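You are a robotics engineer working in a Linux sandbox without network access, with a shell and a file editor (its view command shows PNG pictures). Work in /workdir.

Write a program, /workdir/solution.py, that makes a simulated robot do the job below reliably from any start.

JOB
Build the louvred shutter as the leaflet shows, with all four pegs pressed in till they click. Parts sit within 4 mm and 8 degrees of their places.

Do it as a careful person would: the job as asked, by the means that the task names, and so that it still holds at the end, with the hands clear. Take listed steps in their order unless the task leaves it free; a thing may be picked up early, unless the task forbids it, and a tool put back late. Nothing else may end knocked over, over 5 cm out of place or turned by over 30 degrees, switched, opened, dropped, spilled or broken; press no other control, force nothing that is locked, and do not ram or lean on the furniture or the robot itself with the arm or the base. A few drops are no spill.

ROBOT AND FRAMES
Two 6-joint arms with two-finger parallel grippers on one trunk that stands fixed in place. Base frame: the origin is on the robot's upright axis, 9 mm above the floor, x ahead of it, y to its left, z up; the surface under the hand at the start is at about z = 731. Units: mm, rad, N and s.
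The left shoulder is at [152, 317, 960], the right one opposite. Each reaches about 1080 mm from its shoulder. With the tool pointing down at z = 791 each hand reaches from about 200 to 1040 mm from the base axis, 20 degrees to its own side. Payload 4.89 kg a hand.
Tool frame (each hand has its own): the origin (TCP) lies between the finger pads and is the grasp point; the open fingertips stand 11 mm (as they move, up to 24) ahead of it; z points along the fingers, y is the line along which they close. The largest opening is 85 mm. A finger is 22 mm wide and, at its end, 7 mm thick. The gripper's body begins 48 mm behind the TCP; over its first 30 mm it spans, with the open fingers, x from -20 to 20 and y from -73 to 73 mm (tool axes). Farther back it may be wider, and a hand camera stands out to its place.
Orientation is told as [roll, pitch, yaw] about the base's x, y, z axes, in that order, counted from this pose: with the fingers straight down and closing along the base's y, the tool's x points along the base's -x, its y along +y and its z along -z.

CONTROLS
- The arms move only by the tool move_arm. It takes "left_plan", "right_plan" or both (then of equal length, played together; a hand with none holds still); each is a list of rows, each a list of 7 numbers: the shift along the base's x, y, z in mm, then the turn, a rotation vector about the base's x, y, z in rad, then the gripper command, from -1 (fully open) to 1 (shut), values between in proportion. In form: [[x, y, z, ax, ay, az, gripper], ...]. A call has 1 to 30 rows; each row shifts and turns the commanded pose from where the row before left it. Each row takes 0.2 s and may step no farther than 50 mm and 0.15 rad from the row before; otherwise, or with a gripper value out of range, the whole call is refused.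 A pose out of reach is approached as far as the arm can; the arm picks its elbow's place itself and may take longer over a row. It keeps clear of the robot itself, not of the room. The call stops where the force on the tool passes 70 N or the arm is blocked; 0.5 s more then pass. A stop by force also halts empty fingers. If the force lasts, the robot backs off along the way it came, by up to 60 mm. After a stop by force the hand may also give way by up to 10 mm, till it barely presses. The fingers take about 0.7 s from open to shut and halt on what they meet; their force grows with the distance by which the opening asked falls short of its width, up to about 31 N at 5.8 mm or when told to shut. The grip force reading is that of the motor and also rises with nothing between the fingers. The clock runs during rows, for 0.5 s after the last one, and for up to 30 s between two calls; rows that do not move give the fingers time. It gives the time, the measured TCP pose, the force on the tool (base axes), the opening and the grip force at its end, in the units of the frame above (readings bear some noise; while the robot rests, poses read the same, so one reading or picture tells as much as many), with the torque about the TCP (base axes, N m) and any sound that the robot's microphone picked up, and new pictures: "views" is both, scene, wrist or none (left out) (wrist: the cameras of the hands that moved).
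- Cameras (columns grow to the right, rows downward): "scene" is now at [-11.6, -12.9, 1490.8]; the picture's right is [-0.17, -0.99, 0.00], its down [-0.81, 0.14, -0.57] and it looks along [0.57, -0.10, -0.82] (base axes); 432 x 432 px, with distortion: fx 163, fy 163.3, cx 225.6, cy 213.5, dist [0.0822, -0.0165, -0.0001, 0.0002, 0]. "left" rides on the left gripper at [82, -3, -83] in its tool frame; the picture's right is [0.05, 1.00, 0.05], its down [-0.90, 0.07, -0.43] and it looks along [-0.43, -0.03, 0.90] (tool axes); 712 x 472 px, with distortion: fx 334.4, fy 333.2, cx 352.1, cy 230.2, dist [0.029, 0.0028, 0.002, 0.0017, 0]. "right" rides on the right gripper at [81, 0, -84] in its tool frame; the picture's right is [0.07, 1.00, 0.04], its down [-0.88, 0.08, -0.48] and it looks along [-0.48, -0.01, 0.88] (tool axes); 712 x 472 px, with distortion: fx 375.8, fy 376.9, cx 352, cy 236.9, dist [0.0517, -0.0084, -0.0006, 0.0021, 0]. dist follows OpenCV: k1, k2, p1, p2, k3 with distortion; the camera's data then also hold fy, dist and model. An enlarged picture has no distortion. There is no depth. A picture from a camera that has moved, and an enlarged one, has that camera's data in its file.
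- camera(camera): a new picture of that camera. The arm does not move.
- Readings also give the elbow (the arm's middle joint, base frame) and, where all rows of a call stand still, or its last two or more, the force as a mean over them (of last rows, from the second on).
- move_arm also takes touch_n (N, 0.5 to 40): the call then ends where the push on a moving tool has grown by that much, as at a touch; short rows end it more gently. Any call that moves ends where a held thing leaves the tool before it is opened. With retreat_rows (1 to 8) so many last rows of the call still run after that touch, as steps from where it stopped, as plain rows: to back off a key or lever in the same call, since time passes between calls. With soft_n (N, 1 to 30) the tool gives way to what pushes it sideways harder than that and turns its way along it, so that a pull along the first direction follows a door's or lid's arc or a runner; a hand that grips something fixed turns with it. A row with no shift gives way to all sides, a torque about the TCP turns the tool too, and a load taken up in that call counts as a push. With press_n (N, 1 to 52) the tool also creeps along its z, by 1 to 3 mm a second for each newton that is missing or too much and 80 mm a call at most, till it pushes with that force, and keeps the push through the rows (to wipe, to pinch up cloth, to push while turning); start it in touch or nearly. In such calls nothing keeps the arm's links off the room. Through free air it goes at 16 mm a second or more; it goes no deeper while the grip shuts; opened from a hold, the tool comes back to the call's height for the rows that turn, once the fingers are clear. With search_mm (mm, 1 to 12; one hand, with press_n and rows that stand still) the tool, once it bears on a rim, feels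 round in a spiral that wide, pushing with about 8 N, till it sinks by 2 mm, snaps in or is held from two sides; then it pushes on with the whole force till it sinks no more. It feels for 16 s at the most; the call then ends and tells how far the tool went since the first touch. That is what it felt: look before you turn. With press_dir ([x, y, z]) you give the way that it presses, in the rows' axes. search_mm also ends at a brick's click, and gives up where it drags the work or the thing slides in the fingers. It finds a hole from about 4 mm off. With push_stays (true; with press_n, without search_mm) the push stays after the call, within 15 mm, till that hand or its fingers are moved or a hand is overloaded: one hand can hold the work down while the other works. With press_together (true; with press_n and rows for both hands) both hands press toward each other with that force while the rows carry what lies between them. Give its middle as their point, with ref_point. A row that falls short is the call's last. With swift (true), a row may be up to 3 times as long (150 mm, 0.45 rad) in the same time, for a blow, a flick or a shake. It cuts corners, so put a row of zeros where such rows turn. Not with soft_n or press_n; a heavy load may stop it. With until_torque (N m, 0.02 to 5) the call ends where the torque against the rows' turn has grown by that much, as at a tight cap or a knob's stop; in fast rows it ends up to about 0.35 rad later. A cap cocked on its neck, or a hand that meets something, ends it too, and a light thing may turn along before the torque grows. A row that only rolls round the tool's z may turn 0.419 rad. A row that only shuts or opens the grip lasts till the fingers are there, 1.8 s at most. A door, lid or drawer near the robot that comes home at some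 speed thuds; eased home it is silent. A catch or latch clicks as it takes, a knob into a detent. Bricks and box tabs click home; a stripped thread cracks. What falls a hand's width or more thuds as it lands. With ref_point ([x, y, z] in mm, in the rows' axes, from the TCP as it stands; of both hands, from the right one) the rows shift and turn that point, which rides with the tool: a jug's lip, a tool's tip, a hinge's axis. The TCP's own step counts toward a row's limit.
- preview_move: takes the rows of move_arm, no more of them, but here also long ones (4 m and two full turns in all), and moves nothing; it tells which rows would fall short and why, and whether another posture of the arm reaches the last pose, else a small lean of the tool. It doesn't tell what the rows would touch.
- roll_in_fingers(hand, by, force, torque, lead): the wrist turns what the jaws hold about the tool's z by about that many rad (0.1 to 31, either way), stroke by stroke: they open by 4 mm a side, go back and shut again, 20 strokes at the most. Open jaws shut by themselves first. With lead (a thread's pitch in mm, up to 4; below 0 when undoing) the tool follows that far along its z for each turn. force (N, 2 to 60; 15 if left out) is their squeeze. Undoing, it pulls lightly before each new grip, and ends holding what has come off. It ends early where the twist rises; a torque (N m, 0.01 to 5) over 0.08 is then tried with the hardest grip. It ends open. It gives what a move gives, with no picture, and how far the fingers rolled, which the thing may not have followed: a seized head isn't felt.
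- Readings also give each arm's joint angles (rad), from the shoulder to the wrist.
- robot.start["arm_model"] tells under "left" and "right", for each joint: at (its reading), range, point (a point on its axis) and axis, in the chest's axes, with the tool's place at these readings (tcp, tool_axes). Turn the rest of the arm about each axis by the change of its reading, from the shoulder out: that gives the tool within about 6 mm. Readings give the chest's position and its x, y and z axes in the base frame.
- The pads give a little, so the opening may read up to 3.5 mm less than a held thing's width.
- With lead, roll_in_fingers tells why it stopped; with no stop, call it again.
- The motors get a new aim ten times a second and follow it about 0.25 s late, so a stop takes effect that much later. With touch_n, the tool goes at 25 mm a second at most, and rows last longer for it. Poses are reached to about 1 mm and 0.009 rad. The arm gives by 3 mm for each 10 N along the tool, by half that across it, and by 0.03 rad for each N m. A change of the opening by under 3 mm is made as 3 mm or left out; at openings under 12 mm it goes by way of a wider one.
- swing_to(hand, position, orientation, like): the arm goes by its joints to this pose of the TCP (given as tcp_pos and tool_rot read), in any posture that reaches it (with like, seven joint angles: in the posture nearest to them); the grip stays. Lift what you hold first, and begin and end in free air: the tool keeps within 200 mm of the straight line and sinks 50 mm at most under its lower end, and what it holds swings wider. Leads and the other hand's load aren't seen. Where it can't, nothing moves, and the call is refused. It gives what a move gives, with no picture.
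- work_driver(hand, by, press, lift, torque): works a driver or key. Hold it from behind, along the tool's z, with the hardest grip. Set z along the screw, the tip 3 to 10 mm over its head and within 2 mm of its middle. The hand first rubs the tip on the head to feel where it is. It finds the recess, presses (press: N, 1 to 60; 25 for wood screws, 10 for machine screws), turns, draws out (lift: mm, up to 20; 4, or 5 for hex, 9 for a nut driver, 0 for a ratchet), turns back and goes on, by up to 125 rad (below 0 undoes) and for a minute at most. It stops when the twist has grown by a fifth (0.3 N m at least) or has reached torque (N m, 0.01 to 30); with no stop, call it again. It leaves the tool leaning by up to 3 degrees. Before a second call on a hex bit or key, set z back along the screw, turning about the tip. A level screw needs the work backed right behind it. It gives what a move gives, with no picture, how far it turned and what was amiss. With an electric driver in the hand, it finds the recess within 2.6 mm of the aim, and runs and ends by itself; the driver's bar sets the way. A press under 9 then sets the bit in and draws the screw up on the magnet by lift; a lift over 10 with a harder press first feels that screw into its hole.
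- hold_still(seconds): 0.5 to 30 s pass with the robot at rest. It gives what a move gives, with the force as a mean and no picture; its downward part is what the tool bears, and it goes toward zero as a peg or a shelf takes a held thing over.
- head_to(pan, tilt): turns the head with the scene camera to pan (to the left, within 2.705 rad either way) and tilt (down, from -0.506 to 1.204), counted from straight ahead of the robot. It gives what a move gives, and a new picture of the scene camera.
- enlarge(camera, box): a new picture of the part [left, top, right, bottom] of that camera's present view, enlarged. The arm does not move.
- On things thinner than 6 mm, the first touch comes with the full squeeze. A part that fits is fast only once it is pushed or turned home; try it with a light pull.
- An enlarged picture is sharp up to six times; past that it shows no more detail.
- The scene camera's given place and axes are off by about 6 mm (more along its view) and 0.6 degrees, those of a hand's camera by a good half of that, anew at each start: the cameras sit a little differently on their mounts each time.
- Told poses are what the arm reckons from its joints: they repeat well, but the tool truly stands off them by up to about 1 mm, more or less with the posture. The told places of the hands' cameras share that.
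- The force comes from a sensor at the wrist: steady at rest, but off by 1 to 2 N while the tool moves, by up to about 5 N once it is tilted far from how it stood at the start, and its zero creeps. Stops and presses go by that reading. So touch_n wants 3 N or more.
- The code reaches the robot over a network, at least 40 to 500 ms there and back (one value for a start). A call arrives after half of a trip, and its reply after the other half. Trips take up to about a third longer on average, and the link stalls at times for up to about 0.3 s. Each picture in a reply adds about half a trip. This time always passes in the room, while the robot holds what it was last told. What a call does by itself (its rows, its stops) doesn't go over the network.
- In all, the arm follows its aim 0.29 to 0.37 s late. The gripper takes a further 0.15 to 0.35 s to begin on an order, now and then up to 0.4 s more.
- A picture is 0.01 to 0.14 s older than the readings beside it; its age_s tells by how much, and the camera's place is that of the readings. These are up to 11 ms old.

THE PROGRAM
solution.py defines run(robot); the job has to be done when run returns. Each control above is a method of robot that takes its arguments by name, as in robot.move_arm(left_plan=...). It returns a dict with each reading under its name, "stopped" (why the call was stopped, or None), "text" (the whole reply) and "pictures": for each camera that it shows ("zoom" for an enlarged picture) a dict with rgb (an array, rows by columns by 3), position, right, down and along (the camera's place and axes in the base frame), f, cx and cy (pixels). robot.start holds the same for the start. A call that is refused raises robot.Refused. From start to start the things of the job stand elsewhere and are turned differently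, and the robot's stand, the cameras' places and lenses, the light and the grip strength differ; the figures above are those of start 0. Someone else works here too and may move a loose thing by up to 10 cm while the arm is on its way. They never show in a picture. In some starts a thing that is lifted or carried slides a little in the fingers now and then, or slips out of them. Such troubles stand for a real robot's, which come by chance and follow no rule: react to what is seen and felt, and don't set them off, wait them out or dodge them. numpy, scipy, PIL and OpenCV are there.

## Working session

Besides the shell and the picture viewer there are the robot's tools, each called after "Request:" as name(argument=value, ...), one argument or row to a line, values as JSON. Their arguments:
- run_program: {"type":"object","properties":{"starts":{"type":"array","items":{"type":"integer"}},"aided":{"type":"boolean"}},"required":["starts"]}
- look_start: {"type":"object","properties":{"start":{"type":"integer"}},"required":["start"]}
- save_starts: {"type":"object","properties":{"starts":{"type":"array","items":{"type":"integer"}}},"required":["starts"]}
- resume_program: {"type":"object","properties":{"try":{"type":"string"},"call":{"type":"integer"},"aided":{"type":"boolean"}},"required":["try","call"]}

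Start 0 reads:
clock: 0.0
left_tcp_pos: [418.3, 561.6, 1107.2]
left_tool_rot: [0.002, -0.002, 0.0]
left_contact_force: [-0.1, -0.4, 0.0]
left_moment: [0.05, -0.02, 0.0]
left_opening: 85.1
left_finger_force: 0.1
left_joint angles: [-0.731, -0.312, 0.0, 1.923, 1.613, 1.571, -0.731]
left_elbow: [-33.1, 326.9, 1364.0]
right_tcp_pos: [556.3, -283.9, 1020.8]
right_tool_rot: [0.0, 0.002, 0.0]
right_contact_force: [-0.3, 0.0, 0.1]
right_moment: [-0.01, -0.04, 0.0]
right_opening: 85.1
right_finger_force: 0.1
right_joint angles: [0.005, 0.058, 0.0, 1.829, 1.885, 1.571, 0.005]
right_elbow: [84.0, -413.2, 1384.0]
chest position: [-0.2, 0.1, 960.1]
chest axes: [[1.0, 0.0, 0.0], [0.0, 1.0, 0.0], [0.0, 0.0, 1.0]]
head pan, tilt: [-0.171, 0.96]
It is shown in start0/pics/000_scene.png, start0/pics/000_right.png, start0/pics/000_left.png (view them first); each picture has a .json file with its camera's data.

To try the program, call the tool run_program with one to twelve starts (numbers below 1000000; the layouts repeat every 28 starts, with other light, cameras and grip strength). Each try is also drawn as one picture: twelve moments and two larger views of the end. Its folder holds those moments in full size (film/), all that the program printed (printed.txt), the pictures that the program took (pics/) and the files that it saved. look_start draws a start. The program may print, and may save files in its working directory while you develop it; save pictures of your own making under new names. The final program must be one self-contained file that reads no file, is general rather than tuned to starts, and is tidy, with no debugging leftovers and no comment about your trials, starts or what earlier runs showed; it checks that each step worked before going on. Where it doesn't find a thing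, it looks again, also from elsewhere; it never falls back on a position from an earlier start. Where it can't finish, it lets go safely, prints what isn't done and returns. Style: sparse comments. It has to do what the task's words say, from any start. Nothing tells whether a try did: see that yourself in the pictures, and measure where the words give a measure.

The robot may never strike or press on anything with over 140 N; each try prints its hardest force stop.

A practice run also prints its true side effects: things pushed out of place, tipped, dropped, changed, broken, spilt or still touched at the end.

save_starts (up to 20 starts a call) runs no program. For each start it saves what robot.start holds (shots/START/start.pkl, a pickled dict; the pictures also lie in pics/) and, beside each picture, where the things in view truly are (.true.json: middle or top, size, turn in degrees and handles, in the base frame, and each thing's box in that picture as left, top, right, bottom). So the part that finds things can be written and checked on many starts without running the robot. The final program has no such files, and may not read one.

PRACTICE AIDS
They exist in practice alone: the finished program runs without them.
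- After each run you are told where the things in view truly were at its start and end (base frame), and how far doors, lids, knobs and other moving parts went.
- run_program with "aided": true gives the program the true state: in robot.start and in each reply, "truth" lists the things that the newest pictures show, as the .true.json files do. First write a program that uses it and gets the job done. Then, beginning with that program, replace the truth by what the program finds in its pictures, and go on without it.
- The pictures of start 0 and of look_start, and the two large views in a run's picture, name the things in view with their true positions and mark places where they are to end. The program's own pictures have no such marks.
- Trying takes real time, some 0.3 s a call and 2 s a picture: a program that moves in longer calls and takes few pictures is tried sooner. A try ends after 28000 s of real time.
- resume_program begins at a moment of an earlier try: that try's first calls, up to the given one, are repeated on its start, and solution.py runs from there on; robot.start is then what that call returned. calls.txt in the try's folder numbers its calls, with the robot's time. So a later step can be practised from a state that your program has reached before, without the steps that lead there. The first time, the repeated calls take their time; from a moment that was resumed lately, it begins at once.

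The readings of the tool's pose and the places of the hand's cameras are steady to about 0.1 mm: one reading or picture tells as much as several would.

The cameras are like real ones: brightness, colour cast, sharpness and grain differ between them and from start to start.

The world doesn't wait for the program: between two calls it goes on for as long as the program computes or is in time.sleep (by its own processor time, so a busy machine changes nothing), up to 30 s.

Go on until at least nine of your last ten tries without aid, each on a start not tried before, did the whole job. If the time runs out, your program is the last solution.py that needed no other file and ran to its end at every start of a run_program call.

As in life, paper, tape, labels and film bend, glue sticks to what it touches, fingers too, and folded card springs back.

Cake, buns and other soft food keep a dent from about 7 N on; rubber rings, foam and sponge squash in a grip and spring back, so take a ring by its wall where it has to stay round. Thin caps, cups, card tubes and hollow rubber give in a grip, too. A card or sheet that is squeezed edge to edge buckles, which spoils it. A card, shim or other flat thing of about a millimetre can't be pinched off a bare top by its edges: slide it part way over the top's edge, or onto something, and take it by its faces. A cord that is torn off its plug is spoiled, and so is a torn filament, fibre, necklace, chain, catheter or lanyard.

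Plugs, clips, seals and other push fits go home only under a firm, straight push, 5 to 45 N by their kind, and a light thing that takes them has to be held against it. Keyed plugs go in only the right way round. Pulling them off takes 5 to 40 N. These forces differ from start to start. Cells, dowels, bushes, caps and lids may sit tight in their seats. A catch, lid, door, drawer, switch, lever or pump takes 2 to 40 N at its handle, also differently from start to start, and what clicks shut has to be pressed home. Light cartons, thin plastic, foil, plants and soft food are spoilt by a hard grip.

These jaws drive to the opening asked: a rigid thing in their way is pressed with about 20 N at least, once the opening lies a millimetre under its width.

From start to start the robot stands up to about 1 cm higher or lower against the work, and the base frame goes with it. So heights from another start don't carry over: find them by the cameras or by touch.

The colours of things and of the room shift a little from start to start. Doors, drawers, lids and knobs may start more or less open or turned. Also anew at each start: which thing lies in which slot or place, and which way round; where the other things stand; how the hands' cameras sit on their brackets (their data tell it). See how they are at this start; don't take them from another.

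```bash
cd /workdir && ls -laR . | head -50 && cat start0/pics/*.json && nproc && free -g && python3 -c "import cv2, numpy, scipy; print(cv2.__version__, numpy.__version__, scipy.__version__)"; python3 --version; pip list 2>/dev/null
```

```text
.:
total 16
drwxr-xr-x  4 agent agent 4096 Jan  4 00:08 .
drwxr-xr-x 22 root  root  4096 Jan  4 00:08 ..
drwxr-xr-x  2 agent agent 4096 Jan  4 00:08 pics
drwxr-xr-x  3 agent agent 4096 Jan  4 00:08 start0

./pics:
total 8
drwxr-xr-x 2 agent agent 4096 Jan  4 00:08 .
drwxr-xr-x 4 agent agent 4096 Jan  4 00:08 ..

./start0:
total 12
drwxr-xr-x 3 agent agent 4096 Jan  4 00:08 .
drwxr-xr-x 4 agent agent 4096 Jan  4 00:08 ..
drwxr-xr-x 2 agent agent 4096 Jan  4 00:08 pics

./start0/pics:
total 1340
drwxr-xr-x 2 agent agent   4096 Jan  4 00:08 .
drwxr-xr-x 3 agent agent   4096 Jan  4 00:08 ..
-rw-r--r-- 1 agent agent    272 Jan  1  1970 000_left.json
-rw-r--r-- 1 agent agent 522226 Jan  1  1970 000_left.png
-rw-r--r-- 1 agent agent    278 Jan  1  1970 000_right.json
-rw-r--r-- 1 agent agent 497095 Jan  1  1970 000_right.png
-rw-r--r-- 1 agent agent    273 Jan  1  1970 000_scene.json
-rw-r--r-- 1 agent agent 324525 Jan  1  1970 000_scene.png
{"position": [336.4, 558.3, 1190.6], "right": [-0.0544, 0.9971, -0.052], "down": [0.9017, 0.0714, 0.4263], "along": [0.4288, -0.0237, -0.9031], "f": 334.4, "cx": 352.1, "cy": 230.2, "fy": 333.2, "dist": [0.029, 0.0028, 0.002, 0.0017, 0], "model": "radial", "age_s": 0.029}{"position": [475.9, -283.3, 1103.6], "right": [-0.0702, 0.9966, -0.0439], "down": [0.8775, 0.0826, 0.4723], "along": [0.4743, -0.0054, -0.8804], "f": 375.8, "cx": 352.0, "cy": 236.9, "fy": 376.9, "dist": [0.0517, -0.0084, -0.0006, 0.0021, 0], "model": "radial", "age_s": 0.042}{"position": [-11.6, -12.9, 1490.8], "right": [-0.17, -0.9854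, 0.0], "down": [-0.8069, 0.1392, -0.574], "along": [0.5656, -0.0976, -0.8189], "f": 163.0, "cx": 225.6, "cy": 213.5, "fy": 163.3, "dist": [0.0822, -0.0165, -0.0001, 0.0002, 0], "model": "radial", "age_s": 0.046}2
               total        used        free      shared  buff/cache   available
Mem:               3           0           3           0           0           3
Swap:              0           0           0
4.12.0 2.3.5 1.16.1
Python 3.13.15
```

View /workdir/start0/pics/000_scene.png

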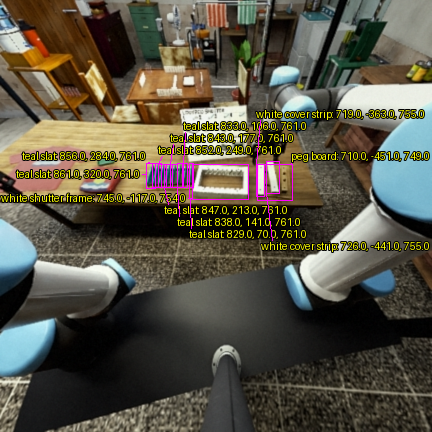

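View /workdir/start0/pics/000_right.png

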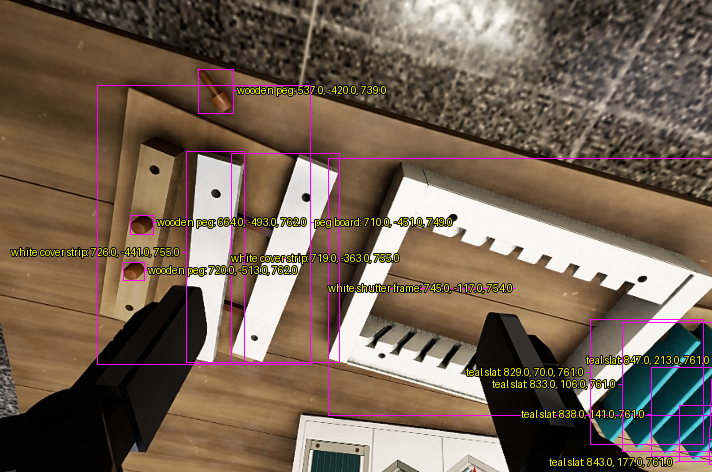

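View /workdir/start0/pics/000_left.png

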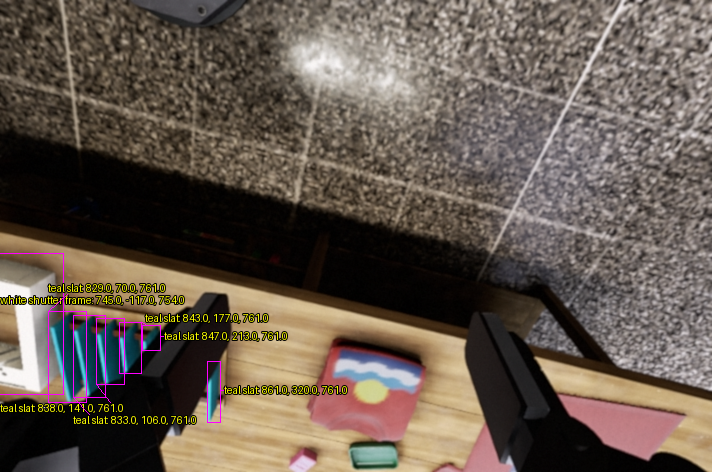

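Request:
save_starts(
  starts=[0,1,2,3,4,5,6,7,8,9,10,11,12,13,14,15,16,17,18,19],
)

```text
shots/0: start.pkl, pics/000_scene.true.json, pics/000_right.true.json, pics/000_left.true.json
shots/1: start.pkl, pics/000_scene.true.json, pics/000_right.true.json, pics/000_left.true.json
shots/2: start.pkl, pics/000_scene.true.json, pics/000_right.true.json, pics/000_left.true.json
shots/3: start.pkl, pics/000_scene.true.json, pics/000_right.true.json, pics/000_left.true.json
shots/4: start.pkl, pics/000_scene.true.json, pics/000_right.true.json, pics/000_left.true.json
shots/5: start.pkl, pics/000_scene.true.json, pics/000_right.true.json, pics/000_left.true.json
shots/6: start.pkl, pics/000_scene.true.json, pics/000_right.true.json, pics/000_left.true.json
shots/7: start.pkl, pics/000_scene.true.json, pics/000_right.true.json, pics/000_left.true.json
shots/8: start.pkl, pics/000_scene.true.json, pics/000_right.true.json, pics/000_left.true.json
shots/9: start.pkl, pics/000_scene.true.json, pics/000_right.true.json, pics/000_left.true.json
shots/10: start.pkl, pics/000_scene.true.json, pics/000_right.true.json, pics/000_left.true.json
shots/11: start.pkl, pics/000_scene.true.json, pics/000_right.true.json, pics/000_left.true.json
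shots/12: start.pkl, pics/000_scene.true.json, pics/000_right.true.json, pics/000_left.true.json
shots/13: start.pkl, pics/000_scene.true.json, pics/000_right.true.json, pics/000_left.true.json
shots/14: start.pkl, pics/000_scene.true.json, pics/000_right.true.json, pics/000_left.true.json
shots/15: start.pkl, pics/000_scene.true.json, pics/000_right.true.json, pics/000_left.true.json
shots/16: start.pkl, pics/000_scene.true.json, pics/000_right.true.json, pics/000_left.true.json
shots/17: start.pkl, pics/000_scene.true.json, pics/000_right.true.json, pics/000_left.true.json
shots/18: start.pkl, pics/000_scene.true.json, pics/000_right.true.json, pics/000_left.true.json
shots/19: start.pkl, pics/000_scene.true.json, pics/000_right.true.json, pics/000_left.true.json
```

Request:
look_start(
  start=1,
)

```text
clock: 0.0
left_tcp_pos: [541.1, 427.4, 1056.1]
left_tool_rot: [0.0, 0.0, 0.0]
left_contact_force: [0.0, -0.2, 0.2]
left_moment: [0.03, -0.01, 0.01]
left_opening: 85.2
left_finger_force: 0.2
left_joint angles: [-0.298, -0.049, 0.0, 1.841, 1.794, 1.571, -0.298]
left_elbow: [42.9, 407.2, 1385.1]
right_tcp_pos: [549.7, -108.7, 1024.5]
right_tool_rot: [0.0, 0.0, 0.0]
right_contact_force: [0.2, 0.0, 0.3]
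right_moment: [0.0, 0.04, 0.0]
right_opening: 85.2
right_finger_force: 0.0
right_joint angles: [0.333, 0.209, 0.0, 1.644, 1.854, 1.571, 0.333]
right_elbow: [140.9, -384.9, 1375.9]
chest position: [-0.2, 0.1, 959.9]
chest axes: [[1.0, -0.0004, 0.0], [0.0004, 1.0, 0.0], [0.0, 0.0, 1.0]]
head pan, tilt: [0.342, 0.738]
pictures: runs/002_start1/pics/000_scene.png, runs/002_start1/pics/000_right.png, runs/002_start1/pics/000_left.png
```

```bash
cd /workdir && ls -R shots/0; cat shots/0/pics/000_scene.true.json; echo; cat shots/0/pics/000_right.true.json; echo; python3 -c "
import pickle
d=pickle.load(open('shots/0/start.pkl','rb'))
for k,v in d.items():
    if k!='pictures': print(k,v)
print({k:(v if k!='rgb' else v.shape) for k,v in d['pictures']['right'].items()})
"
```

```text
shots/0:
pics
start.pkl

shots/0/pics:
000_left.json
000_left.png
000_left.true.json
000_right.json
000_right.png
000_right.true.json
000_scene.json
000_scene.png
000_scene.true.json
{"time_s": 0.0, "things": [{"name": "white shutter frame", "centre": [745.0, -117.0, 754.0], "size": [320.0, 240.0, 46.0], "yaw": -104.0, "tilt": 0, "foot_top_z": [731.0, 777.0], "box": [192, 164, 248, 199]}, {"name": "teal slat", "centre": [861.0, 320.0, 761.0], "size": [6.0, 176.0, 40.0], "yaw": 83.0, "tilt": 0, "foot_top_z": [741.0, 781.0], "box": [146, 163, 155, 188]}, {"name": "teal slat", "centre": [856.0, 284.0, 761.0], "size": [6.0, 176.0, 40.0], "yaw": 83.0, "tilt": 0, "foot_top_z": [741.0, 781.0], "box": [152, 163, 161, 187]}, {"name": "teal slat", "centre": [852.0, 249.0, 761.0], "size": [6.0, 176.0, 40.0], "yaw": 83.0, "tilt": 0, "foot_top_z": [741.0, 781.0], "box": [158, 164, 166, 187]}, {"name": "teal slat", "centre": [847.0, 213.0, 761.0], "size": [6.0, 176.0, 40.0], "yaw": 83.0, "tilt": 0, "foot_top_z":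 [741.0, 781.0], "box": [164, 164, 172, 187]}, {"name": "teal slat", "centre": [843.0, 177.0, 761.0], "size": [6.0, 176.0, 40.0], "yaw": 83.0, "tilt": 0, "foot_top_z": [741.0, 781.0], "box": [170, 164, 177, 187]}, {"name": "teal slat", "centre": [838.0, 141.0, 761.0], "size": [6.0, 176.0, 40.0], "yaw": 83.0, "tilt": 0, "foot_top_z": [741.0, 781.0], "box": [177, 163, 182, 187]}, {"name": "teal slat", "centre": [833.0, 106.0, 761.0], "size": [6.0, 176.0, 40.0], "yaw": 83.0, "tilt": 0, "foot_top_z": [741.0, 781.0], "box": [183, 163, 187, 187]}, {"name": "teal slat", "centre": [829.0, 70.0, 761.0], "size": [6.0, 176.0, 40.0], "yaw": 83.0, "tilt": 0, "foot_top_z": [741.0, 781.0], "box": [189, 163, 193, 187]}, {"name": "white cover strip", "centre": [719.0, -363.0, 755.0], "size": [270.0, 40.0, 12.0], "yaw": 162.0, "tilt": 0, "foot_top_z": [749.0, 761.0], "box": [256, 164, 264, 196]}, {"name": "white cover strip", "centre": [726.0, -441.0, 755.0], "size": [270.0, 40.0, 12.0], "yaw": 168.0, "tilt": 0, "foot_top_z": [749.0, 761.0], "box": [266, 161, 279, 193]}, {"name": "wooden peg", "centre": [664.0, -493.0, 762.0], "size": [16.0, 16.0, 38.0], "yaw": -67.0, "tilt": 0, "foot_top_z": [743.0, 781.0]}, {"name": "wooden peg", "centre": [720.0, -513.0, 762.0], "size": [16.0, 16.0, 38.0], "yaw": 133.0, "tilt": 0, "foot_top_z": [743.0, 781.0]}, {"name": "wooden peg", "centre": [537.0, -420.0, 739.0], "size": [16.0, 16.0, 38.0], "yaw": 125.0, "tilt": 90, "foot_top_z": [728.0, 749.0]}, {"name": "peg board", "centre": [710.0, -451.0, 749.0], "size": [200.0, 290.0, 36.0], "yaw": -109.0, "tilt": 0, "foot_top_z": [731.0, 767.0], "box": [257, 164, 292, 200]}]}
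{"time_s": 0.0, "things": [{"name": "white shutter frame", "centre": [745.0, -117.0, 754.0], "size": [320.0, 240.0, 46.0], "yaw": -104.0, "tilt": 0, "foot_top_z": [731.0, 777.0], "box": [328, 158, 719, 415]}, {"name": "teal slat", "centre": [861.0, 320.0, 761.0], "size": [6.0, 176.0, 40.0], "yaw": 83.0, "tilt": 0, "foot_top_z": [741.0, 781.0]}, {"name": "teal slat", "centre": [856.0, 284.0, 761.0], "size": [6.0, 176.0, 40.0], "yaw": 83.0, "tilt": 0, "foot_top_z": [741.0, 781.0]}, {"name": "teal slat", "centre": [852.0, 249.0, 761.0], "size": [6.0, 176.0, 40.0], "yaw": 83.0, "tilt": 0, "foot_top_z": [741.0, 781.0]}, {"name": "teal slat", "centre": [847.0, 213.0, 761.0], "size": [6.0, 176.0, 40.0], "yaw": 83.0, "tilt": 0, "foot_top_z": [741.0, 781.0], "box": [709, 439, 721, 464]}, {"name": "teal slat", "centre": [843.0, 177.0, 761.0], "size": [6.0, 176.0, 40.0], "yaw": 83.0, "tilt": 0, "foot_top_z": [741.0, 781.0], "box": [679, 405, 721, 461]}, {"name": "teal slat", "centre": [838.0, 141.0, 761.0], "size": [6.0, 176.0, 40.0], "yaw": 83.0, "tilt": 0, "foot_top_z": [741.0, 781.0], "box": [651, 367, 721, 456]}, {"name": "teal slat", "centre": [833.0, 106.0, 761.0], "size": [6.0, 176.0, 40.0], "yaw": 83.0, "tilt": 0, "foot_top_z": [741.0, 781.0], "box": [622, 322, 721, 451]}, {"name": "teal slat", "centre": [829.0, 70.0, 761.0], "size": [6.0, 176.0, 40.0], "yaw": 83.0, "tilt": 0, "foot_top_z": [741.0, 781.0], "box": [590, 319, 703, 444]}, {"name": "white cover strip", "centre": [719.0, -363.0, 755.0], "size": [270.0, 40.0, 12.0], "yaw": 162.0, "tilt": 0, "foot_top_z": [749.0, 761.0], "box": [231, 153, 339, 362]}, {"name": "white cover strip", "centre": [726.0, -441.0, 755.0], "size": [270.0, 40.0, 12.0], "yaw": 168.0, "tilt": 0, "foot_top_z": [749.0, 761.0], "box": [186, 151,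 244, 362]}, {"name": "wooden peg", "centre": [664.0, -493.0, 762.0], "size": [16.0, 16.0, 38.0], "yaw": -67.0, "tilt": 0, "foot_top_z": [743.0, 781.0], "box": [130, 215, 153, 234]}, {"name": "wooden peg", "centre": [720.0, -513.0, 762.0], "size": [16.0, 16.0, 38.0], "yaw": 133.0, "tilt": 0, "foot_top_z": [743.0, 781.0], "box": [123, 262, 144, 280]}, {"name": "wooden peg", "centre": [537.0, -420.0, 739.0], "size": [16.0, 16.0, 38.0], "yaw": 125.0, "tilt": 90, "foot_top_z": [728.0, 749.0], "box": [198, 69, 233, 113]}, {"name": "peg board", "centre": [710.0, -451.0, 749.0], "size": [200.0, 290.0, 36.0], "yaw": -109.0, "tilt": 0, "foot_top_z": [731.0, 767.0], "box": [97, 85, 310, 364]}]}
stopped None
text clock: 0.0
left_tcp_pos: [418.3, 561.6, 1107.2]
left_tool_rot: [0.002, -0.002, 0.0]
left_contact_force: [-0.1, -0.4, 0.0]
left_moment: [0.05, -0.02, 0.0]
left_opening: 85.1
left_finger_force: 0.1
left_joint angles: [-0.731, -0.312, 0.0, 1.923, 1.613, 1.571, -0.731]
left_elbow: [-33.1, 326.9, 1364.0]
right_tcp_pos: [556.3, -283.9, 1020.8]
right_tool_rot: [0.0, 0.002, 0.0]
right_contact_force: [-0.3, 0.0, 0.1]
right_moment: [-0.01, -0.04, 0.0]
right_opening: 85.1
right_finger_force: 0.1
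right_joint angles: [0.005, 0.058, 0.0, 1.829, 1.885, 1.571, 0.005]
right_elbow: [84.0, -413.2, 1384.0]
chest position: [-0.2, 0.1, 960.1]
chest axes: [[1.0, 0.0, 0.0], [0.0, 1.0, 0.0], [0.0, 0.0, 1.0]]
head pan, tilt: [-0.171, 0.96]
clock 0.0
left_tcp_pos [418.3, 561.6, 1107.2]
left_tool_rot [0.002, -0.002, 0.0]
left_contact_force [-0.1, -0.4, 0.0]
left_moment [0.05, -0.02, 0.0]
left_opening 85.1
left_finger_force 0.1
left_joint angles [-0.731, -0.312, 0.0, 1.923, 1.613, 1.571, -0.731]
left_elbow [-33.1, 326.9, 1364.0]
right_tcp_pos [556.3, -283.9, 1020.8]
right_tool_rot [0.0, 0.002, 0.0]
right_contact_force [-0.3, 0.0, 0.1]
right_moment [-0.01, -0.04, 0.0]
right_opening 85.1
right_finger_force 0.1
right_joint angles [0.005, 0.058, 0.0, 1.829, 1.885, 1.571, 0.005]
right_elbow [84.0, -413.2, 1384.0]
chest position [-0.2, 0.1, 960.1]
chest axes [[1.0, 0.0, 0.0], [0.0, 1.0, 0.0], [0.0, 0.0, 1.0]]
head pan, tilt [-0.171, 0.96]
arm_model {'left': {'at': [-0.73147, -0.31276, 0.00017, 1.923, 1.61199, 1.57097, -0.73147], 'range': [[-2.96706, 2.96706], [-1.65806, 1.95477], [0.0, 0.0], [0.03491, 2.86234], [-1.15192, 4.76475], [-2.96706, 2.96706], [-3.05433, 3.05433]], 'point': [[60.0, 420.0, 0.0], [152.2, 317.3, 0.0], [152.2, 317.3, 0.0], [-32.6, 327.4, 404.4], [258.9, 589.1, 389.0], [343.7, 494.6, 389.0], [418.2, 561.5, 289.1]], 'axis': [[0.0, 0.0, -1.0], [-0.668, 0.7442, 0.0], [0.0, 0.0, 0.0], [-0.668, 0.7442, 0.0], [0.668, -0.7442, 0.0], [0.7442, 0.668, 0.0017], [-0.0012, -0.0013, 1.0]], 'slides': [False, False, False, False, False, False, False], 'tcp': [418.4, 561.7, 147.1], 'tool_axes': [[-1.0, 0.0, -0.0012], [0.0, 1.0, 0.0013], [0.0012, 0.0013, -1.0]]}, 'right': {'at': [0.00489, 0.05725, 0.0, 1.82858, 1.88461, 1.57115, 0.00489], 'range': [[-2.96706, 2.96706], [-1.65806, 1.95477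], [0.0, 0.0], [0.03491, 2.86234], [-1.15192, 4.76475], [-2.96706, 2.96706], [-3.05433, 3.05433]], 'point': [[60.0, -420.0, 0.0], [59.3, -282.0, 0.0], [59.3, -282.0, 0.0], [84.3, -412.9, 424.3], [457.0, -411.1, 302.9], [456.4, -284.1, 302.9], [556.3, -283.6, 202.8]], 'axis': [[0.0, 0.0, 1.0], [-0.0049, 1.0, 0.0], [0.0, 0.0, 0.0], [-0.0049, 1.0, 0.0], [0.0049, -1.0, 0.0], [-1.0, -0.0049, 0.0011], [-0.0011, -0.0004, -1.0]], 'slides': [False, False, False, False, False, False, False], 'tcp': [556.1, -283.7, 60.7], 'tool_axes': [[-1.0, 0.0, 0.0011], [0.0, 1.0, -0.0004], [-0.0011, -0.0004, -1.0]]}}
{'position': array([ 475.9, -283.3, 1103.6]), 'right': array([-0.0702,  0.9966, -0.0439]), 'down': array([0.8775, 0.0826, 0.4723]), 'along': array([ 0.4743, -0.0054, -0.8804]), 'f': 375.8, 'cx': 352.0, 'cy': 236.9, 'fy': 376.9, 'dist': array([ 0.0517, -0.0084, -0.0006,  0.0021,  0.    ]), 'model': 'radial', 'age_s': 0.042, 'rgb': (472, 712, 3)}
```

Request:
save_starts(
  starts=[20,21,22,23,24,25,26,27],
)

```text
shots/20: start.pkl, pics/000_scene.true.json, pics/000_right.true.json, pics/000_left.true.json
shots/21: start.pkl, pics/000_scene.true.json, pics/000_right.true.json, pics/000_left.true.json
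shots/22: start.pkl, pics/000_scene.true.json, pics/000_right.true.json, pics/000_left.true.json
shots/23: start.pkl, pics/000_scene.true.json, pics/000_right.true.json, pics/000_left.true.json
shots/24: start.pkl, pics/000_scene.true.json, pics/000_right.true.json, pics/000_left.true.json
shots/25: start.pkl, pics/000_scene.true.json, pics/000_right.true.json, pics/000_left.true.json
shots/26: start.pkl, pics/000_scene.true.json, pics/000_right.true.json, pics/000_left.true.json
shots/27: start.pkl, pics/000_scene.true.json, pics/000_right.true.json, pics/000_left.true.json
```

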